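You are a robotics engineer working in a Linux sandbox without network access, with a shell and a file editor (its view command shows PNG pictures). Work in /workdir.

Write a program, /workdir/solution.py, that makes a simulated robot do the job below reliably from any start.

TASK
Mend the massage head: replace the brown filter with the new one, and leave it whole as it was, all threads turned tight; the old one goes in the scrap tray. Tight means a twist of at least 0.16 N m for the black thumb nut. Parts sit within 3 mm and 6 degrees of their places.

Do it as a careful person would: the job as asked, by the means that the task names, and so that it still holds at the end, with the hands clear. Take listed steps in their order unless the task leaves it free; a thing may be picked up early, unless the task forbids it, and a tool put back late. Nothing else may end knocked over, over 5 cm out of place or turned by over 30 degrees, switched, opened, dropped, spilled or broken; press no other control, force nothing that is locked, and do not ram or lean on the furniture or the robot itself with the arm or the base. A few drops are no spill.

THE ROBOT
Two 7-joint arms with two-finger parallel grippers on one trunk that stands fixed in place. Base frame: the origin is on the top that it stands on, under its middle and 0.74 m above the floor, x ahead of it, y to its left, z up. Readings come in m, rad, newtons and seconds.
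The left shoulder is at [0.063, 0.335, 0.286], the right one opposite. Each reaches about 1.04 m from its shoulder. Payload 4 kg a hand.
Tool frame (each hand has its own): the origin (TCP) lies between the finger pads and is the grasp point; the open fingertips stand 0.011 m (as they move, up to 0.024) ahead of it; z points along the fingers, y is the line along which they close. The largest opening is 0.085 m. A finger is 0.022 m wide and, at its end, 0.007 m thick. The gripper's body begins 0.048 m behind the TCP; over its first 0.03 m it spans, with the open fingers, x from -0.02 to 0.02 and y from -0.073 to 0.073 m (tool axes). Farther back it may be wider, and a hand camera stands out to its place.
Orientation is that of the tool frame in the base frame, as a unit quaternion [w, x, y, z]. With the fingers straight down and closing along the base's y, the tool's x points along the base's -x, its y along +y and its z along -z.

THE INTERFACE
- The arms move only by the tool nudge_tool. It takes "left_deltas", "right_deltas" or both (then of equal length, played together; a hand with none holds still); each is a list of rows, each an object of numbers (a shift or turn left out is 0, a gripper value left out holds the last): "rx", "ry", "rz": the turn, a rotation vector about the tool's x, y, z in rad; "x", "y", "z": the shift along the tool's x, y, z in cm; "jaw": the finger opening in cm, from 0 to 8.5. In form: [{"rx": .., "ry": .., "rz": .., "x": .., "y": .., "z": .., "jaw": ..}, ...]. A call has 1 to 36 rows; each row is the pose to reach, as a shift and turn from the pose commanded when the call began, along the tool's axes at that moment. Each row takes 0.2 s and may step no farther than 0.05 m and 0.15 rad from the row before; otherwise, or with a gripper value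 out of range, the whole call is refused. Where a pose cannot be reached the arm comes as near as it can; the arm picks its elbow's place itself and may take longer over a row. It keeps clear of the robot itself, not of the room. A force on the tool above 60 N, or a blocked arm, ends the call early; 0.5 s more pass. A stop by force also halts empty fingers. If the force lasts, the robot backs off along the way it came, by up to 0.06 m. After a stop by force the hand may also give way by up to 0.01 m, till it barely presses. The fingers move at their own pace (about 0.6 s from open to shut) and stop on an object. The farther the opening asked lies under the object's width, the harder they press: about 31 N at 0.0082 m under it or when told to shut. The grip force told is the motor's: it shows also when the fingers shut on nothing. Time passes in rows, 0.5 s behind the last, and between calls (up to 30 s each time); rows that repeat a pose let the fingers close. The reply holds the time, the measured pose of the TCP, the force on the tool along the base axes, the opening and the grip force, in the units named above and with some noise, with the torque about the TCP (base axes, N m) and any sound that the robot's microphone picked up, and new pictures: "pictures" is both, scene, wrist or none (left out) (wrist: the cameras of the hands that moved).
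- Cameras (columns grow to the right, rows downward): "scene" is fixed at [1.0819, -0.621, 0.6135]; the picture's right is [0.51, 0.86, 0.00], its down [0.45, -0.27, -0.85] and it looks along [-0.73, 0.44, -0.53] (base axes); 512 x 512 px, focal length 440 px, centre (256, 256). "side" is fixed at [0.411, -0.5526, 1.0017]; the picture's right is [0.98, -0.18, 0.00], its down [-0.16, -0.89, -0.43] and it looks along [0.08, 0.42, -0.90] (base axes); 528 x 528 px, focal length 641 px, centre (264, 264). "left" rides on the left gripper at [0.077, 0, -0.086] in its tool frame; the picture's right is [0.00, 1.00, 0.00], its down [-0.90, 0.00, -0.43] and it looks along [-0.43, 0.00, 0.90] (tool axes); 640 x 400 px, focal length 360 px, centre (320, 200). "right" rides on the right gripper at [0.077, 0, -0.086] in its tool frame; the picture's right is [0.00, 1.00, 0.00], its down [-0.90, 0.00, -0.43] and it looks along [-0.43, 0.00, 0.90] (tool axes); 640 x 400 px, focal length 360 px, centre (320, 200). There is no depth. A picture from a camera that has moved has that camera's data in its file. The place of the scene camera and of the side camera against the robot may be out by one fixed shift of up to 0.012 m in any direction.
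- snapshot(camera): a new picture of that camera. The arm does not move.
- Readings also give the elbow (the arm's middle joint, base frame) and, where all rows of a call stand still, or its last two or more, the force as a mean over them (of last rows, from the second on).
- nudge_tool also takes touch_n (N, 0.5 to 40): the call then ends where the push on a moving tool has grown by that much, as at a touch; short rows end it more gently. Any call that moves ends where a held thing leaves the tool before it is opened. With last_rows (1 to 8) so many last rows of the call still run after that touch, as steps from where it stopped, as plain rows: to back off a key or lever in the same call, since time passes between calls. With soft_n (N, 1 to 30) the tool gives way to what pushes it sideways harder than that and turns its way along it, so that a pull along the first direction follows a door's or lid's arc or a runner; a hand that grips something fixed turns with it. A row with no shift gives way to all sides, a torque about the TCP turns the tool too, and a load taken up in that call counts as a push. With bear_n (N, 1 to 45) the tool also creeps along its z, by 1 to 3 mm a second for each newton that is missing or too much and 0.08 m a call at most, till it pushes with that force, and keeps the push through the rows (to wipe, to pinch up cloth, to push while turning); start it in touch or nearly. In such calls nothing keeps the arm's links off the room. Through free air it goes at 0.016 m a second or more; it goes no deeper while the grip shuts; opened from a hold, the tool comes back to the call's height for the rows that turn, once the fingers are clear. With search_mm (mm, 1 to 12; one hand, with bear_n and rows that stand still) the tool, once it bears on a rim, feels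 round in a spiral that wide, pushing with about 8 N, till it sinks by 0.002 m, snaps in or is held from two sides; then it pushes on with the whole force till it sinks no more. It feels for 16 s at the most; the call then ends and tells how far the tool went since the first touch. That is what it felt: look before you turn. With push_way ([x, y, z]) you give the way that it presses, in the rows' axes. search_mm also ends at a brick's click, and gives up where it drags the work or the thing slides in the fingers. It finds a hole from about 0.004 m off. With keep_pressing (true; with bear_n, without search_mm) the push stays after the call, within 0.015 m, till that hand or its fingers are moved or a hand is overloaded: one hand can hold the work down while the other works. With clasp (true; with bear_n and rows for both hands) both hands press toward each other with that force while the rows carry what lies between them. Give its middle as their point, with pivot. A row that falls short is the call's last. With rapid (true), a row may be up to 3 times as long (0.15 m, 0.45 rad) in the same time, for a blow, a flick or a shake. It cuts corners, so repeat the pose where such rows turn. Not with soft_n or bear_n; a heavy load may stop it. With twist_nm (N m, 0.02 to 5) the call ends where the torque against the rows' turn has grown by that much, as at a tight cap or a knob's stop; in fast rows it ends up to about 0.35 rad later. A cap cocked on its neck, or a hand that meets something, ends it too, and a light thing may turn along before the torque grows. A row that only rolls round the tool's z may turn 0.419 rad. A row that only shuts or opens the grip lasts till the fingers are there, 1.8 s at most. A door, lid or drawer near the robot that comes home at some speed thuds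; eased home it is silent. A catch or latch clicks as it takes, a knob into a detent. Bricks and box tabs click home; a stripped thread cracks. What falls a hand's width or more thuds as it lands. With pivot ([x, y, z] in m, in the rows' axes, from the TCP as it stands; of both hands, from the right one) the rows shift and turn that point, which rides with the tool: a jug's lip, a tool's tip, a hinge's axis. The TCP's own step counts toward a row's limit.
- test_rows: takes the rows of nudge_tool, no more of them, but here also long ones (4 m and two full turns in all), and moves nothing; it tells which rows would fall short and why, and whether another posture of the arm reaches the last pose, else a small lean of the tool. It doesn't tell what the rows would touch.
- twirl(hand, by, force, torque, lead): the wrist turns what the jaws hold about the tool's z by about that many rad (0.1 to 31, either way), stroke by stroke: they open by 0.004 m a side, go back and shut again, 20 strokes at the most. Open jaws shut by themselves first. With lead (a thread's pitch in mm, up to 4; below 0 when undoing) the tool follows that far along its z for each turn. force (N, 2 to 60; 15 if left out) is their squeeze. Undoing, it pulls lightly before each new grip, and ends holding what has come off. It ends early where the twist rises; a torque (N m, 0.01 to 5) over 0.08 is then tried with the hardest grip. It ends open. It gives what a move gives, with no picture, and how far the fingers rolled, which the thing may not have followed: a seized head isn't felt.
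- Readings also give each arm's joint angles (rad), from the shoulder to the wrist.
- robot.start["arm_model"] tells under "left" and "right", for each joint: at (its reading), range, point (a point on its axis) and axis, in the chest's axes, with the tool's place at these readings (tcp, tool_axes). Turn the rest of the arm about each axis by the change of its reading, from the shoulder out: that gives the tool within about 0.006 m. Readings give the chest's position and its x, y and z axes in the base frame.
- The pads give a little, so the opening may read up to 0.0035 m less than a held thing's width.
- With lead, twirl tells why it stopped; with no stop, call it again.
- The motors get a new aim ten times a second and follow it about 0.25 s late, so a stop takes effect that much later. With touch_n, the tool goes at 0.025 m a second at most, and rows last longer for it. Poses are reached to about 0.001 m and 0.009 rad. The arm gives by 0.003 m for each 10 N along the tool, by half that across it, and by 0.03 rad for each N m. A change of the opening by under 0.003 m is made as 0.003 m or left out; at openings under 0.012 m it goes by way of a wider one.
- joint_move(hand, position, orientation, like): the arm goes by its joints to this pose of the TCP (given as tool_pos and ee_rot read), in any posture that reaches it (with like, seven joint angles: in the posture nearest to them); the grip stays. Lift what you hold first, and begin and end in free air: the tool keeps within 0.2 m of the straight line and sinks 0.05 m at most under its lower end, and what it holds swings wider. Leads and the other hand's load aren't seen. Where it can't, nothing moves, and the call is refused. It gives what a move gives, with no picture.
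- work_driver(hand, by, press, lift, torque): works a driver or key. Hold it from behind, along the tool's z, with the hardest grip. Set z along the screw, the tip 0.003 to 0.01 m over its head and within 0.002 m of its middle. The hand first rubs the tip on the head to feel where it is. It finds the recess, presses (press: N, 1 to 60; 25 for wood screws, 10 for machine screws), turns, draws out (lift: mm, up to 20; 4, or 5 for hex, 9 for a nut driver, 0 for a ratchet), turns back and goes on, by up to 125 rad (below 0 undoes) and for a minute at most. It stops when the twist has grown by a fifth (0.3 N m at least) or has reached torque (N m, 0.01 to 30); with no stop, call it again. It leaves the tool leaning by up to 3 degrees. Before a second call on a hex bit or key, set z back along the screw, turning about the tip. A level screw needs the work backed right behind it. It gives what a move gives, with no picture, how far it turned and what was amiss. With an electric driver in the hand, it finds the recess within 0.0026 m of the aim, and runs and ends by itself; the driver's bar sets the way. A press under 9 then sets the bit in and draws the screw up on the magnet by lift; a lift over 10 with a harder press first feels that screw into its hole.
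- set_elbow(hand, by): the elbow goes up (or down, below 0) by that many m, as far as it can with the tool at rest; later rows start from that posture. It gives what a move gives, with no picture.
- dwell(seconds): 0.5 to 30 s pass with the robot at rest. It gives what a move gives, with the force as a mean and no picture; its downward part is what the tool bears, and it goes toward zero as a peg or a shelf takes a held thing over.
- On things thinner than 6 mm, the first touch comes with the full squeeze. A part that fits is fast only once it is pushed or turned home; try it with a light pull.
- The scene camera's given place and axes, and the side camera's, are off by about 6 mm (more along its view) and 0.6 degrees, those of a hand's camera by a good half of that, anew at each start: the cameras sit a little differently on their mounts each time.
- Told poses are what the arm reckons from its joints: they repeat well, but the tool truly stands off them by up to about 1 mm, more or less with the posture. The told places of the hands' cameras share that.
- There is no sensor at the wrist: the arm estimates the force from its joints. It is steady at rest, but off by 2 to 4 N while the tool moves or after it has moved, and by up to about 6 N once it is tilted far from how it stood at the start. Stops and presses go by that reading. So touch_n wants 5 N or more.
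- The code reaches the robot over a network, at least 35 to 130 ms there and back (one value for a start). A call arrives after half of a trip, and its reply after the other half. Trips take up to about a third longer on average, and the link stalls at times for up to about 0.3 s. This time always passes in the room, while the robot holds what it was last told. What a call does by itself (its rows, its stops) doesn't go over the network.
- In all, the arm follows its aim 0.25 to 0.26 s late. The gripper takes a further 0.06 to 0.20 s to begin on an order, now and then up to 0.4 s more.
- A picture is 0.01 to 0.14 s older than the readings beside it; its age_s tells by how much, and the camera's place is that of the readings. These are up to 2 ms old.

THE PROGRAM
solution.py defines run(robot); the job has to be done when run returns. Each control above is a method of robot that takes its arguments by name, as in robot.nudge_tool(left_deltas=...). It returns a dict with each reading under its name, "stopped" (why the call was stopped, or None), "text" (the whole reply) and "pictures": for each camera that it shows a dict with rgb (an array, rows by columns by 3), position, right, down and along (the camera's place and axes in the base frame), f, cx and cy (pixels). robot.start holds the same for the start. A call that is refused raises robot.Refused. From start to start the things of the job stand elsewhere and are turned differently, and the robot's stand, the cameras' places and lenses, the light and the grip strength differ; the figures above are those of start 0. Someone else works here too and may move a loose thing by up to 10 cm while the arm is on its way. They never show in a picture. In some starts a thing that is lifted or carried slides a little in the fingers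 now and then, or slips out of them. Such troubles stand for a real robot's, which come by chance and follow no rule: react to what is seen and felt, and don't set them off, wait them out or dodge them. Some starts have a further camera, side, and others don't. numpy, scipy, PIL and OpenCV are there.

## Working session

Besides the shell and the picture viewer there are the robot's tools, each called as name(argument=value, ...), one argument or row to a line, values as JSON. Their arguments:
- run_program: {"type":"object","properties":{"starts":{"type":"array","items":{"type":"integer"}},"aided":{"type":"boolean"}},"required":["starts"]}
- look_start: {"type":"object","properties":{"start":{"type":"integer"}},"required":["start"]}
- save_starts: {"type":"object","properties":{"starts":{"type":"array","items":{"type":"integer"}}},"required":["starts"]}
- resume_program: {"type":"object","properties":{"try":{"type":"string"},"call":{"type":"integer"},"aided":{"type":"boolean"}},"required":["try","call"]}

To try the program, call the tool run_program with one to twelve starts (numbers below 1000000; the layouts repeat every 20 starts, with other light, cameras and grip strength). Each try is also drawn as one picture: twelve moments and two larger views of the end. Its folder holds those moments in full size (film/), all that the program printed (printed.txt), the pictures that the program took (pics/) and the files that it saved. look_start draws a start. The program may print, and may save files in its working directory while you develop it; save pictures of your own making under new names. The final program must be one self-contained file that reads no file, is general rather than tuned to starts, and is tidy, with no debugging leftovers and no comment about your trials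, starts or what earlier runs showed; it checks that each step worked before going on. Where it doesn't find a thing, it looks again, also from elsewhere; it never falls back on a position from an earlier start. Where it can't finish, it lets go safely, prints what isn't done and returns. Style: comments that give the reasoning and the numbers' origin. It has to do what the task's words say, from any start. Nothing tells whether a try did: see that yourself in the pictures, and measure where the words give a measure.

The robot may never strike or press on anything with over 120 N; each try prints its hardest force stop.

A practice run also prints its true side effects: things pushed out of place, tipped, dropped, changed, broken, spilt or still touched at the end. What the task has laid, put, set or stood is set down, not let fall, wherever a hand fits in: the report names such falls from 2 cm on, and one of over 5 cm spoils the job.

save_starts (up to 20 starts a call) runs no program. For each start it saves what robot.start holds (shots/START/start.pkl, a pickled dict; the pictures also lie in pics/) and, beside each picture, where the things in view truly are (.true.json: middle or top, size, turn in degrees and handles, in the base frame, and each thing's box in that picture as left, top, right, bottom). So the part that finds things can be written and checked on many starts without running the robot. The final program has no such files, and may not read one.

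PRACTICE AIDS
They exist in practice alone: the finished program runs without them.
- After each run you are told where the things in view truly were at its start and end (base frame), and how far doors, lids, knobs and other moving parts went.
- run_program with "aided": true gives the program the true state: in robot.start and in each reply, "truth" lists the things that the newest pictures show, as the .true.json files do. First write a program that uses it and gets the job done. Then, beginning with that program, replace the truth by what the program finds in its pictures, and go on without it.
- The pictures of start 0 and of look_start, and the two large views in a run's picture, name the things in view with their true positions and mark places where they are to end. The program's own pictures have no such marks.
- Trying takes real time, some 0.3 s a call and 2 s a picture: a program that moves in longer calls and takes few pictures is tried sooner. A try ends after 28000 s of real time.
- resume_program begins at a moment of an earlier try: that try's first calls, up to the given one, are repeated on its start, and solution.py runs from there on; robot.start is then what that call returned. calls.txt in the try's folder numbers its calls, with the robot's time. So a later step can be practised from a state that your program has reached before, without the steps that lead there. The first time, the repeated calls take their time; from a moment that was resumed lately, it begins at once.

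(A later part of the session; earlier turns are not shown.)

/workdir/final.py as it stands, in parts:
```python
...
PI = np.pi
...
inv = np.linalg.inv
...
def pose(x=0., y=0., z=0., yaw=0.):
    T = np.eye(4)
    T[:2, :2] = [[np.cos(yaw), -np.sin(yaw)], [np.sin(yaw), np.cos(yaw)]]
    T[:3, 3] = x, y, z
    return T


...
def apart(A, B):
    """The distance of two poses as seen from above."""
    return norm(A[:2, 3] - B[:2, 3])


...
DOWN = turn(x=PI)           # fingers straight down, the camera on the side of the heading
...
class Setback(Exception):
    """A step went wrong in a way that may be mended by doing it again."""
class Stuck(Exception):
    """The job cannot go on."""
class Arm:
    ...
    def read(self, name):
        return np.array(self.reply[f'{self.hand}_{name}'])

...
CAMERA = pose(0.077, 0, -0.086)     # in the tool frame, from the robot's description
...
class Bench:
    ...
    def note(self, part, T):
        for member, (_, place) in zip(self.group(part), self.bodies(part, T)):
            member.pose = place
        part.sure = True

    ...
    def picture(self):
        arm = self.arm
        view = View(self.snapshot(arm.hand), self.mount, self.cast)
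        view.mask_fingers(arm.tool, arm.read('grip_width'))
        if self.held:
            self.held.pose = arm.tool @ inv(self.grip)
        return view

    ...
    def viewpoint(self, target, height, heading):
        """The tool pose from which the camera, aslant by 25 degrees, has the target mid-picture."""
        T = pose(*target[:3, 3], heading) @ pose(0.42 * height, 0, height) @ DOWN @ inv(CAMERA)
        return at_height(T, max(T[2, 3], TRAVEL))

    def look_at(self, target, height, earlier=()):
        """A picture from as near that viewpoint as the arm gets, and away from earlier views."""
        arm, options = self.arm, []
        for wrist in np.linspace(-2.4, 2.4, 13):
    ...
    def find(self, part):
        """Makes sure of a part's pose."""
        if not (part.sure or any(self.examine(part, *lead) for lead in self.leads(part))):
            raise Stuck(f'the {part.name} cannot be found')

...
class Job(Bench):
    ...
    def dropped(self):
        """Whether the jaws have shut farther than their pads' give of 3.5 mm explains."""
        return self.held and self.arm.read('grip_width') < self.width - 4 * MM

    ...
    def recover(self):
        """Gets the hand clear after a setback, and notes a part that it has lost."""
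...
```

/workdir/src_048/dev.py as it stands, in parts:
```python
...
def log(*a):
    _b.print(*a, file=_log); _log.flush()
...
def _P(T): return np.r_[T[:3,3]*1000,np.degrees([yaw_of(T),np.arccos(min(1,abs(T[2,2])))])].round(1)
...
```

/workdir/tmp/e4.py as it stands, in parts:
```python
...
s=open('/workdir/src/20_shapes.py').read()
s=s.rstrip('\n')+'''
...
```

```bash
cd /workdir && ls runs | wc -l && grep -l "floor of the tray\|scrap tray is not\|scrap tray cannot" runs/*/printed.txt; echo; grep -h "Setback\|Stopped" runs/0[34]*/printed.txt | sed 's/^[0-9. ]*//; s/row [0-9]*/row N/; s/(left hand)\|(right hand)//' | cut -c1-90 | sort | uniq -c | sort -rn | head -40; echo; cat src/dev.py; echo ------; cat src/inject.py; echo -----; ls py tmp | head -50; cat lg ll 2>/dev/null | head -20
```

```text
187
runs/046_start491/printed.txt
runs/049_start7314/printed.txt

     17 Setback: stopped in row N : the held thing left the tool; the commanded pose is now the me
     14 Setback: the fingers missed the roller.
      9 Setback: the arm fell short.
      8 Setback: the thumb nut has not come loose.
      8 Setback: the fingers missed the thumb nut.
      7 Setback: the rows must be a list of 1 to 36 entries.
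      2 Setback: the fingers missed the new filter.
      1 Stopped: the massage head cannot be found. Not done: find the things, unscrew nut 1, unscr
      1 Stopped: the fingers missed the roller. Not done: put back roller 2, put back the frame, s
      1 Stopped: the arm fell short. Not done: screw nut 2 on tight, check the result.
      1 Setback: the thumb nut needs another grip.
      1 Setback: the scrap tray is not where it was expected.
      1 Setback: the roller is not where it was expected.
      1 Setback: the roller does not go in.
      1 Setback: the roller does not come free.
      1 Setback: the new filter needs another grip.
      1 Setback: the new filter does not go in.
      1 Setback: the brown filter slipped out.
      1 Setback: the brown filter does not reach the floor of the tray.


# ---------------------------------------------------------------- development wrapper (not in the final file)
import pickle as _pk, builtins as _b, time as _time, traceback as _tb
_inner = run
_log = None
def log(*a):
    _b.print(*a, file=_log); _log.flush()
def print(*a):
    log('PRINT', *a); _b.print(*a)
_B=[]
def _world(): return _B and dict(mount=_B[0].mount,cast=_B[0].cast,grip=_B[0].grip,held=_B[0].held and _B[0].parts.index(_B[0].held),parts=[(p.name,p.pose,p.seated,p.sure) for p in _B[0].parts])
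class _Spy:
    def __init__(s, r):
        s._r = r; s.start = r.start; s.Refused = r.Refused; s.n = 0; s.last = r.start; s.seen = set()
        if 'arm_model' not in s.start: s.start = dict(s.start, arm_model=_MODEL)
        _pk.dump(s.start, open('c000.pkl', 'wb'))
    def __getattr__(s, name):
        def call(**kw):
            try: r = getattr(s._r, name)(**kw)
            except s.Refused as e:
                log('REFUSED', name, e); raise
            s.n += 1
            h = kw.get('hand') or kw.get('camera') or ('left' if 'left_deltas' in kw else 'right')
            if h not in ('left', 'right'): h = 'right'
            if 'clock' in r: s.last = r
            if r.get('pictures'): _pk.dump({**s.last, **r, 'world': _world()}, open(f'c{s.n:03d}.pkl', 'wb'))
            ex = [l[:150] for l in r['text'].split('\n') if not l.startswith(('left_', 'right_', 'chest', 'clock', 'left joints', 'right joints', 'stops so'))]
            o = {k: (len(v) if isinstance(v, list) else v) for k, v in kw.items() if k not in('hand','camera','position','orientation','like')}
            if name=='snapshot': log(s.n,'snap',kw['camera'])
            elif h+'_tool_pos' in r:
                log(s.n, r['clock'], name[:5], *o.values(), 'p', r[h+'_tool_pos'], 'F', r[h+'_force'], 'Mz', r[h+'_moment'][2], 'w', r[h+'_grip_width'], r[h+'_grasp_force'], 'J', [round(v,2) for v in r[h+'_joint angles']], *ex)
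            else: log(s.n,name,*ex)
            for t in r.get('truth') or []:
                if 'centre' in t:
                    key = (t['name'], tuple(t['centre']), t.get('yaw'), t.get('tilt'))
                    if key not in s.seen: s.seen.add(key); log('      T', *key)
            return r
        return call
def run(robot):
    global _log
    _log = open('log.txt', 'w')
    np.set_printoptions(precision=4, suppress=True, linewidth=200)
    t=_time.process_time(); w=_time.time()
    try: _inner(_Spy(robot))
    except Exception:
        log(_tb.format_exc()); raise
    log('cpu',_time.process_time()-t,'wall',_time.time()-w)
def _P(T): return np.r_[T[:3,3]*1000,np.degrees([yaw_of(T),np.arccos(min(1,abs(T[2,2])))])].round(1)
def _hook():
    init=Bench.__init__
    def i(self,r): init(self,r); _B.append(self)
    Bench.__init__=i
    fit=Bench.fit
    def f(self,view,part,T,*a,**k):
        t=_time.process_time(); R,s=fit(self,view,part,T,*a,**k)
        log('   FIT',part.name,_P(R),round(s,2),'moved',_P(inv(T)@R),'cpu',round(_time.process_time()-t,2)); return R,s
    Bench.fit=f
    def wrapm(C,name):
        g=getattr(C,name)
        def f(self,*a,**k):
            log('>>',name,*[x.name for x in a if isinstance(x,Part)])
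            r=g(self,*a,**k)
            if name=='examine': log('<<',name,r,_P(a[0].pose),round(a[0].pose[2,2],2))
            if name=='detect': log('<<',name,*map(_P,r))
            if name=='recognise': log('<<',name,round(r[0],2),_P(r[1]))
            if name=='calibrate': log('<< cast',self.cast,'mount',self.mount[:3,3]*1000,np.degrees(rotvec_of(self.mount)),_P(self.housing.pose))
            if name=='reserve': log('<< spot',_P(a[0].spot))
            if name in('twist_let_go','lower','insert'): log('<<',name,r)
            if name=='carry': log('<< slid',self.slid)
            return r
        setattr(C,name,f)
    for n in('examine','detect','calibrate','recognise'): wrapm(Bench,n)
    if 'Job' in globals():
        for n in('take','park','seat','unscrew','screw_on','inspect','withdraw','turn_over','scrap','reserve','twist_let_go','lower','insert','carry'):
            if hasattr(Job,n): wrapm(Job,n)
if 'Bench' in globals(): _hook()
_MODEL = {'left': {'at': [0.54245, 0.66672, -0.58224, 0.81455, 0.35116, 1.73276, 2.18149], 'range': [[-3.05433, 3.05433], [-2.19911, 2.19911], [-3.05433, 3.05433], [0.03491, 2.53073], [-3.05433, 3.05433], [-2.04204, 2.04204], [-3.05433, 3.05433]], 'point': [[0.06, 0.33, -0.1283], [0.0628, 0.3346, 0.0], [0.1775, 0.2729, 0.1654], [0.2838, 0.2026, 0.3328], [0.3967, 0.031, 0.3691], [0.4565, -0.0547, 0.3864], [0.4564, -0.0552, 0.219]], 'axis': [[0.0, 0.0, -1.0], [0.5162, 0.8565, 0.0], [0.5297, -0.3193, 0.7858], [0.8013, 0.4923, -0.3401], [0.5659, -0.8081, 0.1635], [0.8192, 0.5735, -0.0008], [0.0006, -0.0023, -1.0]], 'slides': [False, False, False, False, False, False, False], 'tcp': [0.4565, -0.0555, 0.0769], 'tool_axes': [[-1.0, -0.0001, -0.0006], [-0.0001, 1.0, -0.0023], [0.0006, -0.0023, -1.0]]}, 'right': {'at': [-0.2604, 0.4393, 0.53093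, 1.35752, -0.21974, 1.40359, -2.35567], 'range': [[-3.05433, 3.05433], [-2.19911, 2.19911], [-3.05433, 3.05433], [0.03491, 2.53073], [-3.05433, 3.05433], [-2.04204, 2.04204], [-3.05433, 3.05433]], 'point': [[0.06, -0.33, -0.1283], [0.0586, -0.3352, 0.0], [0.1434, -0.3644, 0.1904], [0.2341, -0.3829, 0.3795], [0.3836, -0.5237, 0.3433], [0.4575, -0.5975, 0.3256], [0.4575, -0.5974, 0.1582]], 'axis': [[0.0, 0.0, 1.0], [0.2574, 0.9663, 0.0], [-0.4109, 0.1095, -0.9051], [0.6648, 0.7153, -0.2153], [-0.6966, 0.6977, 0.1669], [0.7076, 0.7066, -0.0005], [0.0007, -0.0001, 1.0]], 'slides': [False, False, False, False, False, False, False], 'tcp': [0.4574, -0.5974, 0.0161], 'tool_axes': [[-1.0, 0.0001, 0.0007], [0.0001, 1.0, 0.0001], [-0.0007, 0.0001, -1.0]]}}
------

def _inject():
    play=Arm.play; lift=Job.lift; S=dict(n=None,done=set(),rng=None)
    def l(self,part,*a):
        if S['rng'] is None: S['rng']=np.random.default_rng(int(abs(self.mount[0,3])*1e7)+_SEED)
        key=self.parts.index(part),part.seated
        S['n']=None
        if key[0] in _DROPS and key not in S['done'] and key!=(8,False) and (part.seated or self.new.seated or part is self.new):
            S['done'].add(key); S['n']=S['rng'].integers(4,44)
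        return lift(self,part,*a)
    def p(self,poses,openings=None,**o):
        J=_B[0]
        if J.held and S['n'] is not None and not openings:
            if S['n']<len(poses)+3:
                k=int(np.clip(S['n'],1,len(poses))); S['n']=None
                play(self,poses[:k],{max(0,k-2):J.width+.008}); play(self,[self.aim]*3)
                log('PRINT injected drop',J.held.name,_P(inv(J.housing.pose)@self.tool@inv(J.grip)))
                self.jaws(0); return 'injected'
            S['n']-=len(poses)+3
        return play(self,poses,openings,**o)
    Arm.play=p; Job.lift=l
    ins=Job.insert
    def i(self,goal):
        a=S['rng'].uniform(0,2*PI); e=_OFF*MM*np.array([np.cos(a),np.sin(a)])*(self.held not in S['done']); S['done'].add(self.held)
        n=self.robot.n; r=ins(self,goal@pose(*e)); log('PRINT offset',self.held.name,(e/MM).round(1),'calls',self.robot.n-n,r); return r
    Job.insert=i
    globals()['print']=lambda *a:log('PRINT',*a)
    if _SHORT: steps=Job.steps; Job.steps=lambda self:steps(self)[:-3]
_inject()
-----
py

tmp:
a.png
all_scene.png
all_side.png
b.png
b2.py
b3.py
b4.py
b5.py
c.py
c302.png
c302.py
cast.pkl
cast.py
cast2.pkl
cast2.py
cl_202.png
cl_302.png
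cl_304.png
cov.py
cov2.py
da.txt
db.txt
dims.py
e.py
e1.py
e2.py
e3.py
e4.py
e5.py
e6.py
e7.py
e8.py
g.py
h.py
hand.py
k.py
lw.txt
m.py
mk.py
mk2.py
n.py
o1
o2
ov.pkl
p.py
p015_start2.png
p015_start4.png
#!/bin/sh
# compact log view
grep -v "^      T \|snap" $1/log.txt | sed -E 's/ F \[.*J \[[^]]*\]//; s/ +/ /g; s/\[ /[/g; s/ \]/]/g; s/\. / /g; s/\.\]/]/g' | cut -c1-${2:-130}
#!/bin/sh
# log lines of calls a..b with forces
grep -v "^      T \|snap" $1/log.txt | awk -v a=$2 -v b=$3 '/^[0-9]+ /{n=$1} n>=a&&n<=b' | sed -E 's/ J \[[^]]*,([^],]*)\]/ j7\1/; s/ +/ /g; s/\[ /[/g; s/ \]/]/g; s/\. / /g; s/ cpu.*//; s/nudge //; s/,//g; s/the force on the tool changed by as much.*/touch/' | cut -c1-${4:-170}
```

```bash
cd /workdir && sed -n 330,690p solution.py; sed -n 1075,1196p solution.py
```

```text
def plan(views, middle, reach, cell):
    """The colours that any view shows on a level square round `middle`; rows run along its x."""
    ticks = cell * np.arange(-round(reach / cell), round(reach / cell) + 1)
    points = carried(middle, np.stack(np.meshgrid(ticks, ticks, [0], indexing='ij'), -1)[:, :, 0])
    return points, np.max([sample(view.colours * view.clear[..., None], view.project(points))
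                           for view in views], 0)


def lookalikes(views, pattern, middle, reach):
    """Up to four (score, level pose) round `middle` that match a colour pattern, best first.

    The pattern lists rectangles (colour, length, width in mm), each inside the one before. The
    worst filled of them gives the score, which is halved if the first colour goes on outside.
    """
    first, length, width = pattern[0]
    cell = max(2.5, length / 50)
    points, colours = plan(views, middle, reach, cell * MM)
    layers = [(first, length + 8 * cell, width + 8 * cell), *pattern]
    half = int(np.hypot(length, width) / 2 / cell) + 6
    x, y = np.mgrid[-half:half + 1, -half:half + 1] * cell
    yaws, scores, found = np.arange(0, PI, PI / 36), [], []
    for cos, sin in zip(np.cos(yaws), np.sin(yaws)):
        areas = [(np.abs(cos * x + sin * y) < a / 2) & (np.abs(cos * y - sin * x) < b / 2)
                 for _, a, b in layers]
        rings = [area & ~hole for area, hole in zip(areas, areas[1:] + [np.False_])]
        outside, *filled = [cv2.filter2D(colours[..., layer[0]], -1, ring / ring.sum())
                            for layer, ring in zip(layers, rings)]
        scores.append(np.min(filled, 0) * (1 - outside / 2))
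    scores = np.array(scores)
    while scores.max() > 0.25 and len(found) < 4:
        k, i, j = np.unravel_index(scores.argmax(), scores.shape)
        found.append((scores.max(), pose(*points[i, j], yaws[k] + yaw_of(middle))))
        scores[:, norm(points - points[i, j], axis=2) < 0.7 * width * MM] = 0
    return found


def moved(motion, bodies):
    return [(shape, motion @ T) for shape, T in bodies]


def motion_of(p):
    return pose(*p[:3]) @ turn(*p[3:])


def sweep(view, bodies, others, about, spans):
    """Tries a grid of motions and returns the one that lays the most edges along the picture's.

    `spans` bounds three shifts and three turns along the axes of the pose `about`. The grid is
    so fine that an edge moves about 2 px from one try to the next.
    """
    step = 2 * norm(view.camera[:3, 3] - about[:3, 3]) / view.f
    lever = max(norm(T[:3, 3] - about[:3, 3]) + 0.7 * norm(shape.high) for shape, T in bodies)
    ticks = [size * np.arange(-round(span / size), round(span / size) + 1)
             for span, size in zip(spans, [step] * 3 + [1.5 * step / lever] * 3)]
    shifts, turns = (np.stack(np.meshgrid(*t), -1).reshape(-1, 3) for t in (ticks[:3], ticks[3:]))
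    shifts = shifts @ about[:3, :3].T
    best, best_score = np.eye(4), 0
    for angles in turns:
        motion = about @ turn(*angles) @ inv(about)
        points, normals = view.edges(moved(motion, bodies), others)
        if len(points) < 10:
            continue
        thin = slice(None, None, len(points) // 300 + 1)
        points, normals = points[thin], normals[thin]
        scores = view.alignment(view.project(points + shifts[:, None]), normals).mean(1)
        if scores.max() > best_score:
            best, best_score = pose(*shifts[scores.argmax()]) @ motion, scores.max()
    return best


def refine(views, bodies, others, about, spans, mount_spans=np.zeros(6)):
    """Draws the bodies' edges onto the nearest ones in the views by least squares.

    Returns the bodies' motion, the share of their edges that then lie on one in
    the pictures, and a correction of the camera's mount if `mount_spans` sets that free.
    """
    scale = np.r_[spans, mount_spans]
    free = np.flatnonzero(scale)

    def unpack(x):
        p = np.zeros(12)
        p[free] = x * scale[free]
        return about @ motion_of(p[:6]) @ inv(about), motion_of(p[6:])

    def pixels(x):
        motion, mount = unpack(x)
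        return [view.project(carried(motion, points), view.camera @ mount)
                for view, points, _ in seen]

    def across(x):
        return np.concatenate([(at * normals).sum(1) for at, (*_, normals) in zip(pixels(x), seen)])

    def misses(x, reach):
        return np.concatenate([view.match(at, normals, reach)
                               for at, (view, _, normals) in zip(pixels(x), seen)])

    seen = [(view, *view.edges(bodies, others)) for view in views]
    seen = [entry for entry in seen if len(entry[1]) >= 10]
    if not seen:
        return np.eye(4), 0., np.eye(4)
    x = np.zeros(len(free))
    for reach in (5, 3, 2, 2):
        goal = across(x) + misses(x, reach)
        found = np.isfinite(goal)
        J = np.transpose([(across(x + 1e-3 * e) - across(x))[found] for e in np.eye(len(x))]) / 1e-3
        for _ in range(4):
            error = (goal - across(x))[found]
            # Neighbouring points err together, so all of them count as 50 that are good to
            # 0.3 px, against the spans as standard deviations. Far misses count ever less.
            weighted = J.T * 50 / len(goal) / 0.3 ** 2 / (1 + (4 * error / reach) ** 2)
            x += np.linalg.solve(weighted @ J + np.eye(len(x)), weighted @ error - x)
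    # Edges are rounded and parts have play, by up to 1 mm: more than a pixel from close by.
    slack = max(1, MM * views[0].f / norm(views[0].camera[:3, 3] - about[:3, 3]))
    aligned = np.concatenate([view.alignment(at, normals)
                              for at, (view, _, normals) in zip(pixels(x), seen)])
    motion, mount = unpack(x)
    return motion, np.mean((np.abs(misses(x, 3)) < slack) & (aligned > 0.3)), mount


def hunt(views, shape, paints, middle, reach, taken):
    """Likely poses of a shape that may lie any way up and on anything, but not at `taken` places.

    Random poses round `middle` climb toward a better likeness in ever smaller steps, while the
    worse ones drop out. `paints` are the colours of the shape's first solids.
    """
    rng = np.random.default_rng(len(views))
    # Its outline as seen from 300 sides, so that no ray needs to be followed later on.
    sides = Rotation.random(300, rng).apply([0, 0, 1])
    outlines = []
    for side in sides:
        points, tangents = shape.edges(shape.middle + 0.2 * side)
        seen = np.flatnonzero(~shape.hides(points[:, None] + side * RAY[:, None]))
        seen = seen[np.linspace(0, len(seen) - 1, 48).astype(int)]
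        outlines.append(np.r_[points[seen], points[seen] + MM * tangents[seen]])
    dabs = [(point, paint) for solid, paint in zip(shape.solids, paints)
            for point in shape.bulk[solid.holds(shape.bulk)][:12]]
    points, colours = map(np.array, zip(*dabs))
    outlines = np.float32([np.r_[outline, points] for outline in outlines] - shape.middle)

    def likeness(places, turns, blur):
        total = -sum(norm(places - place, axis=1) < 0.02 for place in taken)
        for view in views:
            axes = view.camera[:3, :3].T @ turns
            local = carried(inv(view.camera), places)[:, None]
            points = outlines[np.argmin((local @ axes)[:, 0] @ sides.T, 1)]
            points = points @ np.float32(axes.swapaxes(1, 2)) + np.float32(local)
            u, v = (view.centre[k] + view.f * points[..., k] / points[..., 2] for k in (0, 1))
            way = np.arctan2(v[:, 48:96] - v[:, :48], u[:, 48:96] - u[:, :48])
            v, u = (np.clip(w + 0.5, 0, size - 1).astype(int)
                    for w, size in zip((v, u), view.clear.shape))
            gap = view.gaps[np.rint(way / PI * 8).astype(int) % 8, v[:, :48], u[:, :48]]
            near = 1 / (1 + (gap * local[..., 2] / view.f / blur) ** 2)
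            # Where the view is blocked, nothing speaks for or against.
            clear = view.clear[v, u] > 0
            total = total + np.where(clear[:, :48], near, 0.3).mean(1) + 0.5 * np.where(
                clear[:, 96:], view.colours[v[:, 96:], u[:, 96:], colours], 0.5).mean(1)
        return total

    count = 30000
    places = np.c_[rng.normal(middle[:2, 3], reach / 2, (count, 2)), rng.uniform(0, 0.1, count)]
    tilts = rng.normal(size=(count, 3)) * [1, 1, 0] * rng.choice([0.1, 0.4, 2], (count, 1))
    turns = (Rotation.from_rotvec(tilts)
             * Rotation.from_rotvec(rng.uniform(0, 2 * PI, (count, 1)) * [0, 0, 1])).as_matrix()
    lever = norm(shape.high - shape.middle)
    for count, step in ((2000, 8 * MM), (700, 5 * MM), (300, 3 * MM), (150, 2 * MM), (80, MM)):
        scores = likeness(places, turns, step)
        best = np.argsort(-scores)[:count]
        places, turns, scores = places[best], turns[best], scores[best]
        for _ in range(30):
            shifts, angles = rng.normal(0, step / 2, (2, count, 3))
            tried = places + shifts, Rotation.from_rotvec(2 * angles / lever).as_matrix() @ turns
            new = likeness(*tried, step)
            up = new > scores
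            places[up], turns[up], scores[up] = tried[0][up], tried[1][up], new[up]
    for k in np.argsort(-scores)[:6]:
        T = pose(*places[k])
        T[:3, :3] = turns[k]
        yield T @ pose(*-shape.middle)


# ---------------------------------------------------------------------------------------------
# The things on the bench: how they look, where they sit and how they are gripped.

KNOB = 26 * MM              # a thumb nut across its flats
PAD = 11 * MM               # half a finger's width
LEANS = np.radians([0, 10, -10, 20, -20, 30, -30, 45, -45])


@dataclass(eq=False)
class Part:
    name: str
    shape: Shape
    pattern: list               # its colours from above, see `lookalikes`
    face: float                 # the height of that pattern over its origin
    paints: tuple = ()          # its colours from any side, see `hunt`
    turns: tuple = (1, 1, 1)    # its axes about which a turn can be seen
    holds: tuple = ()           # the ways to grip it, best first; see `hold`
    seat: np.ndarray = None     # its place in the housing
    entry: float = 0.           # how far above that place it starts to be guided
    ride: float = 0.            # the height of its origin over what it lies on
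    pose: np.ndarray = None
    spot: np.ndarray = None     # the place kept free for laying it aside
    seated: bool = False
    sure: bool = False          # whether `pose` is good to a few mm, or only where to search

    @property
    def body(self):
        return self.shape, self.pose

    @property
    def twins(self):
        """The turns about its upright axis that leave it as it is."""
        return [pose(yaw=yaw) for yaw in np.arange(0, 2 * PI, PI if self.turns[2] else PI / 6)]

    def spans(self, shift, yaw, rise=0., tilt=0.):
        return np.r_[shift, shift, rise, np.multiply(self.turns, (tilt, tilt, yaw))]

    def squared(self, T):
        """T turned about the axis of a round part, so that jaws along its x or y close level."""
        x, y, z = T[2, :3]
        return T @ turn(0, np.arctan2(x, z) * (1 - self.turns[1]),
                        np.arctan2(y, x) * (1 - self.turns[2]))

    def grips(self, T):
        """Yields (drawback, tool pose on the part, width) for the part at T."""
        ground = carried(T, self.shape.creases[:, 0])[:, 2].min()
        for (place, width, drawback), flip in product(self.holds, (pose(), pose(yaw=PI))):
            plumb = np.arctan2(*(T @ place @ flip)[2, [0, 2]])
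            for lean in sorted({0, *wrap(LEANS - plumb).round(6)}, key=abs):
                # A leaning finger ends in its lower corner, which has to stay off the ground.
                corner = PAD * (abs(np.sin(lean)) + abs(np.cos(lean)))
                pads = T @ place @ flip @ pose(z=corner) @ DOWN @ turn(y=lean)
                lowest = ground + 3 * MM + PAD * (abs(pads[2, 0]) + abs(pads[2, 2]))
                grip = inv(T) @ at_height(pads, max(pads[2, 3], lowest)) @ pose(z=PAD - TIP)
                yield drawback + 12 * tilt_of(grip), grip, width


def hold(height, width, y=0., yaw=0., drawback=0):
    """The fingertips' pose on a part, its width there, and a cost: 1 is as bad as 1 mm off."""
    return pose(0, y * MM, height * MM, yaw), width * MM, drawback


def make_nut(x):
    # The fingertips stay 6 mm over the frame, so the pads cover the whole knob. A nut that has
    # fallen into a gap on its side is taken by its ends.
    flats = [hold(6, KNOB / MM, yaw=k * PI / 6) for k in range(6)]
    ends = pose(0, 3 * MM, 10 * MM) @ turn(x=PI / 2), 20 * MM, 1.5
    return Part('thumb nut', NUT, [(PLAIN, 24, 24)], 14 * MM, (BLACK,), turns=(1, 1, 0),
                holds=(*flats, ends), seat=pose(x * MM, 0, 57 * MM), entry=7 * MM, seated=True)


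def make_frame():
    return Part('frame', FRAME, [(PLAIN, 164, 90), (GROUND, 116, 70)], 5 * MM, (PLAIN,),
                holds=(hold(6, 8, y=41), hold(6, 8, y=-41)),
                seat=pose(z=52 * MM), entry=18 * MM, seated=True)


def make_roller(x):
    # The fingertips pass the widest line by 8 mm and stay 6 mm over what the roller lies on.
    # Where it lies close beside something, it is taken near one end, or by both above the axle.
    across = [hold(-8, 28, y, PI / 2, abs(y) / 4) for y in (0, 24, -24)]
    ends = hold(5 - drawn_back(69 * MM) / MM, 69, drawback=10)
    return Part('roller', ROLLER, [(GREEN, 28, 68)], 0, (GREEN,), turns=(1, 0, 1),
                holds=(*across, ends), ride=14 * MM,
                seat=pose(x * MM, 0, 46.5 * MM), entry=10 * MM, seated=True)


def make_filter(name, colour, seated):
    # By its tab, 3 mm over the pleats: across it, or end to end where the arm needs that.
    # By its sides only if it has landed upside down.
    holds = hold(11, 12, yaw=PI / 2), hold(11, 28, drawback=4), hold(-4, 44, drawback=8)
    return Part(name, FILTER, [(colour, 72, 44), (BLUE, 11, 26)], 12 * MM, (colour, BLUE),
                holds=holds, seat=pose(z=8 * MM), entry=7 * MM, seated=seated)


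# ---------------------------------------------------------------------------------------------
# One arm.

class Setback(Exception):
    """A step went wrong in a way that may be mended by doing it again."""


class Stuck(Exception):
    """The job cannot go on."""


class Arm:
    def __init__(self, robot, hand):
        self.robot, self.hand, self.reply = robot, hand, robot.start
        models, chest = robot.start['arm_model'], np.array(robot.start['chest position'])
        model = models[hand]
        self.zero, self.axes = np.array(model['at']), np.array(model['axis'])
        self.points = model['point'] + chest
        self.home = pose(*(model['tcp'] + chest))
        self.home[:3, :3] = np.transpose(model['tool_axes'])
        self.shoulder = pose(*self.points[0, :2], self.points[1, 2])
        # The robot's upright parts on the table: the feet of both arms, and the pole between.
        self.posts = np.array([m['point'][0] + chest for m in models.values()] + [chest])[:, :2]
        self.aim = self.tool            # rows count from the pose last commanded, so keep it
        self.cramped = False            # whether it has fallen short in its present posture

    def read(self, name):
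        return np.array(self.reply[f'{self.hand}_{name}'])

    @property
    def tool(self):
        T = pose(*self.read('tool_pos'))
        T[:3, :3] = Rotation.from_quat(np.roll(self.read('ee_rot'), -1)).as_matrix()
        return T

    def bearing(self, T):
        return np.arctan2(*(T - self.shoulder)[1::-1, 3])

    def wrist(self, T):
        """How far the last joint is from the middle of its range, with the tool at T."""
        return wrap(yaw_of(T) - self.bearing(T))

    def reaches(self, T, margin=0.):
        """Whether T is in reach and clear of the robot's own posts.

        By the arm's model the upper arm is 0.42 m long, forearm and hand 0.31 m each. The elbow's
        range keeps the wrist 0.245 m from the shoulder; the wrist bends 2.04 rad and turns 3.05.
        """
        # Wrist, TCP, camera and both knuckles, each with the room it needs from a post's axis.
        hand = carried(T, np.array([(0, 0, -0.31), (0, 0, 0), (0.06, 0, -0.09),
                                    (0, 0.04, -0.05), (0, -0.04, -0.05)]))
        room = norm(hand[:, :2] - self.posts[:, None], axis=2) - [0.14, 0.09, 0.11, 0.11, 0.11]
        line = hand[0] - self.shoulder[:3, 3]
        span = norm(line)
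        if not 0.255 + margin < span < 0.725 - margin:
            return False
        # With the elbow up, the forearm dips below that line by the law of cosines.
        dip = np.arccos((span ** 2 + 0.31 ** 2 - 0.42 ** 2) / (2 * 0.31 * span))
        forearm = pose(yaw=np.arctan2(*line[1::-1])) @ turn(y=dip - np.arcsin(line[2] / span))
        return (forearm[:3, 0] @ T[:3, 2] > np.cos(1.85) and T[2, 2] < 0
                and abs(self.wrist(T)) < 2.7 and room.min() > margin)

    def posture(self, T):
        """Joint angles near T with the elbow straight up, which leaves the wrist the most room."""
        sense = self.axes[0, 2]
        angles = np.array([sense * self.bearing(T), 0.5, 0, 1.6, 0, 1.0, sense * self.wrist(T)])
        for _ in range(30):
            link, columns = np.eye(4), []
            for point, axis, angle in zip(self.points, self.axes, angles - self.zero):
                columns.append((carried(link, point), link[:3, :3] @ axis))
                link = link @ pose(*point) @ turn(*axis * angle) @ pose(*-point)
            now = link @ self.home
            J = np.array([[*np.cross(a, now[:3, 3] - p), *0.3 * a] for p, a in columns]).T
            J[:, 2] = 0
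            miss = np.r_[T[:3, 3] - now[:3, 3], 0.3 * rotvec_of(T @ inv(now))]
            step = J.T @ np.linalg.solve(J @ J.T + 1e-4 * np.eye(6), miss)
            angles += step / max(1, np.abs(step).max() / 0.4)
        return angles

    def rise(self, bearing, wrist):
        """Draws in above all that stands on the table, then swings round to that bearing."""
        def perch(bearing, wrist):
            return at_height(self.shoulder, 0.42) @ pose(yaw=bearing) @ pose(0.4, yaw=wrist) @ DOWN

# Corners of the hand behind its fingers, measured in side views: the camera, the bar behind it,
# the round body, and a block on the far side.
HAND = MM * np.array([(x, side * y, z) for side in (-1, 1) for x, y, z in (
    (97, 20, -66), (60, 20, -66), (75, 50, -120), (35, 30, -75), (-35, 30, -60), (-65, 20, -60))])
# Where a seat is tried, as distance and direction: a honeycomb about as fine as the parts' play.
PROBES = [(0, 0), *((distance * MM, first + k * PI / 3)
                    for distance, first in ((1.3, 0), (2.25, PI / 6)) for k in (0, 3, 1, 4, 2, 5))]


def hover(tool):
    """The pose at travel height from which the tool goes along its fingers to `tool`."""
    return tool @ pose(z=max(TRAVEL - tool[2, 3], 0.03) / tool[2, 2])


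def cheapest(options):
    return min(options, key=lambda option: option[0])


class Job(Bench):

    # Choosing grips and places.

    def trouble(self, part, T, grip, width, margin=0.):
        """What speaks against that grip on the part at T: a lean, a clash, or the arm's reach."""
        tool = T @ grip
        if tilt_of(tool) > STEEP or not all(self.arm.reaches(there, margin)
                                            for there in (tool, hover(tool))):
            return np.inf
        # A finger from its tip up, in mm: half its width, its thickness, how far on from the TCP.
        slabs = [(11, 7, 23), (8, 13, 13), (20, 19, -15), (15, 32, -19), (20, 48, -48)]
        fingers = MM * np.array([(a * x, side * (b * y + (width + GAP) / 2 / MM), z)
                                 for (x, y, z), side in product(slabs, (-1, 1))
                                 for a, b in product((-1, -0.3, 0.3, 1), (0, 0.3, 0.7, 1))])
        points = carried(tool, np.r_[fingers - [0, 0, drawn_back(width)], HAND])
        rays = points[:, None] - RAY[:, None] * tool[:3, 2]
        clashes = sum(OBSTACLES.get(shape, shape).hides(carried(inv(place), rays)).sum()
                      for shape, place in [(part.shape, T), *self.others(part)])
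        return 10 * tilt_of(tool) + CLASH * (clashes > 0) + 3 * clashes

    def best_turn(self, part, goal, grip, width, start):
        """(cost, turn) of the best pose that equals `goal`, coming from the tool pose `start`."""
        wrist = self.arm.wrist
        return cheapest((self.trouble(part, goal @ twin, grip, width)
                         + 0.3 * abs(wrist(goal @ twin @ grip) - wrist(start))
                         + 2 * bool(i and part.turns[2]), twin)     # rather as it was
                        for i, twin in enumerate(part.twins))

    def way_in(self, part, grip, width):
        """(trouble, tool pose) of a grip; where it is cramped, off centre, less deep or askew.

        The closing pads turn a loose part square to themselves.
        """
        options, yaws = [], (0,) if part.seated else (0, 0.4, -0.4)
        depths = (0,) if width > 0.05 else (0, -5)      # wide open fingers are short already
        for yaw, z, y in product(yaws, depths, (0, 4, -4)):
            tool = part.pose @ grip @ pose(0, y * MM, z * MM)
            tips = pose(*carried(tool, np.array([0, 0, TIP - PAD])))
            tool = tips @ pose(yaw=yaw) @ inv(tips) @ tool
            repeats = sum(apart(tool, miss) < 3 * MM and abs(tool[:, 1] @ miss[:, 1]) > 0.98
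                          for miss in self.tried if not part.seated)
            cost = self.trouble(part, part.pose, inv(part.pose) @ tool, width) + CLASH * repeats
            options.append((cost + abs(y) + abs(z) + 25 * abs(yaw), tool))
            if not CLASH <= cost < np.inf:
                break
        return cheapest(options)

    def best_grip(self, part, goal):
        best = (np.inf,)
        for drawback, grip, width in part.grips(part.pose):
            if drawback < best[0]:
                cost, tool = self.way_in(part, grip, width)
                cost += drawback + 0.3 * abs(self.arm.wrist(tool))
                if cost < best[0]:      # a grip that fails at the goal can be changed on the way
                    cost += min(CLASH / 2, self.best_turn(part, goal, grip, width, tool)[0])
                best = cheapest([best, (cost, grip, width)])
        if best[0] == np.inf:
            raise Stuck(f'the {part.name} lies where the hand cannot grip it')
        return best[1:]

    def places(self, part):
        """Yields the bare places for the part, best first: near the head, and on the board."""
        cell, board = 4 * MM, self.board.pose
        points, colours = plan(self.overview, raised(board, BOARD_TOP), 0.45, cell)

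        def outside(T, half):
            local = carried(inv(level(T)), points)
            return (np.abs(local[..., :2]) - half[:2]).max(-1)

        def filled(mask, half):
            return cv2.blur(np.float32(mask), tuple(2 * np.ceil(half[::-1] / cell).astype(int) + 1))

        edge = outside(board, BOARD.high)
        bare = colours[..., GROUND] > 0.5
        free = outside(self.housing.pose, np.array([0.011, 0.071])) > 0.012     # its spout
        for other in self.parts:
            gap = 0.02 if other.holds else 0.012    # a finger must fit in beside a loose part
            if not other.seated and other not in (part, self.board):
                free &= outside(other.pose, other.shape.high) > gap
            if other.spot is not None:
                free &= outside(other.spot, other.shape.high) > gap
        way, options = norm(points - (self.housing.pose @ part.seat)[:3, 3], axis=2), []
        for quarter in (0, 1):
            half = np.roll(part.shape.high[:2], quarter)
            # A long part may jut out over the board's edge a little. From the table's edge, which
            # shows as the end of the wood's colour, it keeps 5 cm away, or 2 cm at a pinch.
            on_board = filled(edge < 0, 0.6 * half + 0.01) > 0.999
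            brink = 1 - filled(bare | (edge < 0.01), half + 0.05)
            on_table = (filled(edge > 0, half + 0.018) > 0.999) & (brink < 0.12)
            usable = (on_board | on_table) & (filled(free, half) > 0.999) & (
                filled(bare, half + 0.01) > 0.93)
            costs = way + (0.08 + 3 * brink) * on_table + 0.08 * quarter
            yaw = yaw_of(part.pose) + wrap(yaw_of(board) + quarter * PI / 2 - yaw_of(part.pose), PI)
            options += [(cost, *point, yaw) for cost, point in zip(costs[usable], points[usable])]
        for _, *place in sorted(options):
            yield self.resting(part, pose(*place))

    def room(self, part, T):
        """The share of its grips in which an upright hand could set the part down at T."""
        return self.possible(part, T) and np.mean(
            [self.trouble(part, T, grip, width, 0.01) < 1
             for cost, grip, width in part.grips(T) if cost < 1])
```

```bash
cd /workdir && cp -r src src_049 && cp final.py final_049.py && python3 - <<'E'
p='src/60_bench.py'; s=open(p).read()
old='''        """The tool pose from which the camera, aslant by 25 degrees, has the target mid-picture."""
        T = pose(*target[:3, 3], heading) @ pose(0.42 * height, 0, height) @ DOWN @ inv(CAMERA)
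'''
new='''        """The tool pose from which the camera, aslant by 25 degrees, has the target mid-picture.

        A held part hides the picture's lower half; the upper half's middle lies 10 degrees aslant.
        """
        aside = (0.18 if self.held else 0.42) * height
        T = pose(*target[:3, 3], heading) @ pose(aside, 0, height) @ DOWN @ inv(CAMERA)
'''
assert old in s
open(p,'w').write(s.replace(old,new))
E
cat > src/search.py <<'E'

def _search():
    carry=Job.carry; done=set(); vp=Bench.viewpoint; S=dict(old=False,n=0)
    def v(self,*a):
        h=self.held
        if S['old']: self.held=None
        try: return vp(self,*a)
        finally: self.held=h
    Bench.viewpoint=v
    la=Bench.look_at
    def l(self,*a,**k):
        S['n']+=1
        if S.get('cap') and S['n']>S['cap']: raise Stuck('cap')
        return la(self,*a,**k)
    Bench.look_at=l
    def c(self,goal):
        r=carry(self,goal); part=self.held
        base=self.tray if part is self.old else self.housing if apart(goal,self.housing.pose)<.075 and goal[2,3]>.012 and (self.new.seated or part is self.new) else None
        if base is None or part.name in done: return r
        done.add(part.name)
        rng=np.random.default_rng(int(abs(self.mount[0,3])*1e7)+len(done))
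        true=base.pose.copy(); a=rng.uniform(0,2*PI); d=rng.uniform(.03,.09)
        for off in (0,d):
            for old in (True,False):
                S.update(old=old,n=0,cap=14)
                self.note(base,pose(off*np.cos(a),off*np.sin(a))@true); base.sure=False
                try: self.find(base); res=_P(inv(true)@base.pose)
                except (Stuck,Setback) as e: res=f'FAILED {e}'
                log('SEARCH',base.name,'| held',part.name,'| off',round(off,2),'| OLD' if old else '| NEW','| views',S['n'],'|',res)
                S.update(old=False,cap=0); self.note(base,true)
                if self.dropped(): raise Setback('dropped in test')
                if self.arm.cramped: self.recover()
        return carry(self,goal)
    Job.carry=c
    steps=Job.steps; Job.steps=lambda self:steps(self)[:-2]
_search()
E
python3 - <<'E'
import glob,re
text = '\n\n\n'.join(open(f).read().strip('\n') for f in sorted(glob.glob('src/[1-7]0_*.py'))) + '\n'
open('solution.py','w').write(text+open('src/dev.py').read()+open('src/search.py').read())
E
python3 -m py_compile solution.py && echo ok
```

```text
ok
```

run_program(
  starts=[7314,8202,8305,8407,8510,8613],
  aided=true,
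)

```text
start 7314: the program ran to its end; ended at 1003 s after 498 calls; force stops 0; side effects: mh frame on the floor; picture: runs/050_start7314/film.png
truly, at the start (base frame, m): massage head middle [0.267, -0.1, 0.043], turned 79.0 degrees; new filter middle [0.237, -0.289, 0.019], turned 125.0 degrees; green roller middle [0.275, -0.126, 0.055], turned 79.0 degrees; green roller middle [0.284, -0.079, 0.055], turned 79.0 degrees; grey sealing frame middle [0.28, -0.103, 0.069], turned 79.0 degrees; black thumb nut middle [0.267, -0.171, 0.075], turned 79.0 degrees; black thumb nut middle [0.293, -0.034, 0.075], turned 79.0 degrees; brown filter middle [0.28, -0.103, 0.027], turned 79.0 degrees; scrap tray top [0.216, 0.066, 0.012], turned 89.0 degrees; scrap tray middle [0.216, 0.066, 0.019], turned 89.0 degrees; service board middle [0.257, -0.125, 0.004], turned 89.0 degrees
truly, at the end (base frame, m): massage head middle [0.267, -0.1, 0.043], turned 80.0 degrees; new filter middle [0.28, -0.104, 0.027], turned 80.0 degrees; green roller middle [0.275, -0.126, 0.054], turned 80.0 degrees; green roller middle [0.283, -0.078, 0.054], turned 80.0 degrees; grey sealing frame middle [0.727, -0.117, -0.731], turned 107.0 degrees; black thumb nut middle [0.214, -0.204, 0.018], turned 178.0 degrees; black thumb nut middle [0.201, -0.033, 0.018], turned -146.0 degrees; brown filter middle [0.217, 0.066, 0.023], turned 89.0 degrees; scrap tray top [0.216, 0.066, 0.012], turned 89.0 degrees; scrap tray middle [0.216, 0.066, 0.019], turned 89.0 degrees; service board middle [0.257, -0.125, 0.004], turned 89.0 degrees
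Setback: the fingers missed the new filter.
Setback: dropped in test.
Stopped: the frame cannot be found. Not done: put back the frame, screw nut 1 on tight.

start 8202: the program ran to its end; ended at 1126 s after 510 calls; force stops 0; side effects: none; picture: runs/050_start8202/film.png
truly, at the start (base frame, m): massage head middle [0.4, -0.221, 0.043], turned 9.0 degrees; new filter middle [0.145, -0.168, 0.018], turned 12.0 degrees; green roller middle [0.378, -0.238, 0.055], turned 9.0 degrees; green roller middle [0.425, -0.23, 0.055], turned 9.0 degrees; grey sealing frame middle [0.402, -0.234, 0.069], turned 9.0 degrees; black thumb nut middle [0.333, -0.245, 0.075], turned 9.0 degrees; black thumb nut middle [0.471, -0.223, 0.075], turned 9.0 degrees; brown filter middle [0.402, -0.234, 0.027], turned 9.0 degrees; scrap tray top [0.606, -0.17, 0.012], turned -2.0 degrees; service board middle [0.414, -0.207, 0.004], turned -2.0 degrees; scrap tray middle [0.606, -0.17, 0.019], turned -2.0 degrees; service leaflet middle [0.526, 0.27, 0.133], turned 2.0 degrees
truly, at the end (base frame, m): massage head middle [0.399, -0.221, 0.043], turned 9.0 degrees; new filter middle [0.402, -0.234, 0.027], turned -171.0 degrees; green roller middle [0.379, -0.238, 0.054], turned 9.0 degrees; green roller middle [0.426, -0.23, 0.054], turned 9.0 degrees; grey sealing frame middle [0.402, -0.234, 0.069], turned 9.0 degrees; black thumb nut middle [0.332, -0.245, 0.075], turned 79.0 degrees; black thumb nut middle [0.459, -0.143, 0.018], turned -176.0 degrees; brown filter middle [0.605, -0.167, 0.023], turned -3.0 degrees; scrap tray top [0.606, -0.17, 0.012], turned -2.0 degrees; service board middle [0.414, -0.207, 0.004], turned -2.0 degrees;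 service leaflet middle [0.526, 0.27, 0.133], turned 2.0 degrees; scrap tray middle [0.606, -0.17, 0.019], turned -2.0 degrees
Done: the new filter is in, both nuts are tight and the old filter is in the tray.

start 8305: the program ran to its end; ended at 1098 s after 500 calls; force stops 0; side effects: none; picture: runs/050_start8305/film.png
truly, at the start (base frame, m): massage head middle [0.271, -0.094, 0.043], turned 85.0 degrees; new filter middle [0.306, -0.278, 0.019], turned 16.0 degrees; green roller middle [0.282, -0.119, 0.055], turned 85.0 degrees; green roller middle [0.285, -0.071, 0.055], turned 85.0 degrees; grey sealing frame middle [0.284, -0.095, 0.069], turned 85.0 degrees; black thumb nut middle [0.278, -0.165, 0.075], turned 85.0 degrees; black thumb nut middle [0.289, -0.026, 0.075], turned 85.0 degrees; brown filter middle [0.284, -0.095, 0.027], turned 85.0 degrees; scrap tray top [0.212, 0.084, 0.012], turned 93.0 degrees; scrap tray middle [0.212, 0.084, 0.019], turned 93.0 degrees; service board middle [0.268, -0.103, 0.004], turned 93.0 degrees
truly, at the end (base frame, m): massage head middle [0.271, -0.095, 0.043], turned 85.0 degrees; new filter middle [0.283, -0.097, 0.027], turned -95.0 degrees; green roller middle [0.282, -0.12, 0.054], turned 85.0 degrees; green roller middle [0.285, -0.072, 0.054], turned 85.0 degrees; grey sealing frame middle [0.284, -0.095, 0.069], turned 85.0 degrees; black thumb nut middle [0.278, -0.166, 0.075], turned -144.0 degrees; black thumb nut middle [0.19, -0.138, 0.018], turned -115.0 degrees; brown filter middle [0.215, 0.084, 0.023], turned 93.0 degrees; scrap tray top [0.212, 0.084, 0.012], turned 93.0 degrees; service board middle [0.268, -0.103, 0.004], turned 93.0 degrees;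 scrap tray middle [0.212, 0.084, 0.019], turned 93.0 degrees
Setback: the fingers missed the new filter.
Done: the new filter is in, both nuts are tight and the old filter is in the tray.

start 8407: the program ran to its end; ended at 1178 s after 547 calls; force stops 0; side effects: none; picture: runs/050_start8407/film.png
truly, at the start (base frame, m): massage head middle [0.277, -0.158, 0.043], turned 85.0 degrees; new filter middle [0.272, -0.345, 0.019], turned 17.0 degrees; green roller middle [0.288, -0.183, 0.055], turned 85.0 degrees; green roller middle [0.292, -0.136, 0.055], turned 85.0 degrees; grey sealing frame middle [0.29, -0.16, 0.069], turned 85.0 degrees; black thumb nut middle [0.284, -0.229, 0.075], turned 85.0 degrees; black thumb nut middle [0.296, -0.09, 0.075], turned 85.0 degrees; brown filter middle [0.29, -0.16, 0.027], turned 85.0 degrees; scrap tray top [0.224, 0.076, 0.012], turned 87.0 degrees; service board middle [0.259, -0.116, 0.004], turned 87.0 degrees; scrap tray middle [0.224, 0.076, 0.019], turned 87.0 degrees
truly, at the end (base frame, m): massage head middle [0.277, -0.159, 0.043], turned 85.0 degrees; new filter middle [0.29, -0.16, 0.027], turned -94.0 degrees; green roller middle [0.289, -0.183, 0.054], turned -95.0 degrees; green roller middle [0.292, -0.136, 0.054], turned 85.0 degrees; grey sealing frame middle [0.29, -0.159, 0.069], turned -95.0 degrees; black thumb nut middle [0.285, -0.229, 0.075], turned -11.0 degrees; black thumb nut middle [0.207, -0.094, 0.018], turned -122.0 degrees; brown filter middle [0.226, 0.076, 0.023], turned 87.0 degrees; scrap tray top [0.224, 0.076, 0.012], turned 87.0 degrees; service board middle [0.259, -0.116, 0.004], turned 87.0 degrees; scrap tray middle [0.224,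 0.076, 0.019], turned 87.0 degrees
Setback: stopped in row 4 (left hand): the held thing left the tool; the commanded pose is now the measured one.
Setback: dropped in test.
Setback: the thumb nut does not go in.
Done: the new filter is in, both nuts are tight and the old filter is in the tray.

start 8510: the program ran to its end; ended at 1132 s after 506 calls; force stops 0; side effects: none; picture: runs/050_start8510/film.png
truly, at the start (base frame, m): massage head middle [0.423, -0.219, 0.043], turned 3.0 degrees; new filter middle [0.278, -0.183, 0.019], turned 32.0 degrees; green roller middle [0.4, -0.233, 0.055], turned 3.0 degrees; green roller middle [0.448, -0.231, 0.055], turned 3.0 degrees; grey sealing frame middle [0.424, -0.232, 0.069], turned 3.0 degrees; black thumb nut middle [0.354, -0.235, 0.075], turned 3.0 degrees; black thumb nut middle [0.494, -0.228, 0.075], turned 3.0 degrees; brown filter middle [0.424, -0.232, 0.027], turned 3.0 degrees; scrap tray top [0.593, -0.19, 0.012], turned -2.0 degrees; service leaflet middle [0.44, 0.292, 0.133], turned 0.0 degrees; scrap tray middle [0.593, -0.19, 0.019], turned -2.0 degrees; service board middle [0.401, -0.228, 0.004], turned -2.0 degrees
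truly, at the end (base frame, m): massage head middle [0.423, -0.219, 0.043], turned 2.0 degrees; new filter middle [0.424, -0.232, 0.027], turned -179.0 degrees; green roller middle [0.4, -0.233, 0.054], turned 1.0 degrees; green roller middle [0.447, -0.23, 0.054], turned 1.0 degrees; grey sealing frame middle [0.424, -0.232, 0.069], turned 1.0 degrees; black thumb nut middle [0.354, -0.234, 0.075], turned 142.0 degrees; black thumb nut middle [0.484, -0.316, 0.018], turned 65.0 degrees; brown filter middle [0.593, -0.188, 0.023], turned -2.0 degrees; scrap tray top [0.593, -0.19, 0.012], turned -2.0 degrees; service board middle [0.401, -0.228, 0.004], turned -2.0 degrees; service leaflet middle [0.44, 0.292, 0.133], turned 0.0 degrees; scrap tray middle [0.593, -0.19, 0.019], turned -2.0 degrees
Setback: the roller does not come free.
Done: the new filter is in, both nuts are tight and the old filter is in the tray.

start 8613: the program ran to its end; ended at 1217 s after 536 calls; force stops 0; side effects: none; picture: runs/050_start8613/film.png
truly, at the start (base frame, m): massage head middle [0.386, 0.141, 0.043], turned 38.0 degrees; new filter middle [0.281, -0.006, 0.019], turned -70.0 degrees; green roller middle [0.375, 0.116, 0.055], turned 38.0 degrees; green roller middle [0.413, 0.146, 0.055], turned 38.0 degrees; grey sealing frame middle [0.394, 0.131, 0.069], turned 38.0 degrees; black thumb nut middle [0.339, 0.087, 0.075], turned 38.0 degrees; black thumb nut middle [0.449, 0.174, 0.075], turned 38.0 degrees; brown filter middle [0.394, 0.131, 0.027], turned 38.0 degrees; scrap tray top [0.525, 0.291, 0.012], turned 37.0 degrees; service board middle [0.4, 0.141, 0.004], turned 37.0 degrees; scrap tray middle [0.525, 0.291, 0.019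], turned 37.0 degrees
truly, at the end (base frame, m): massage head middle [0.386, 0.141, 0.043], turned 38.0 degrees; new filter middle [0.395, 0.13, 0.027], turned -142.0 degrees; green roller middle [0.376, 0.116, 0.054], turned 38.0 degrees; green roller middle [0.414, 0.145, 0.054], turned 38.0 degrees; grey sealing frame middle [0.395, 0.13, 0.069], turned 38.0 degrees; black thumb nut middle [0.339, 0.087, 0.075], turned 141.0 degrees; black thumb nut middle [0.35, 0.285, 0.01], turned 162.0 degrees; brown filter middle [0.528, 0.289, 0.023], turned 36.0 degrees; scrap tray top [0.526, 0.291, 0.012], turned 37.0 degrees; service board middle [0.4, 0.141, 0.004], turned 37.0 degrees; scrap tray middle [0.526, 0.291, 0.019], turned 37.0 degrees
Done: the new filter is in, both nuts are tight and the old filter is in the tray.
```

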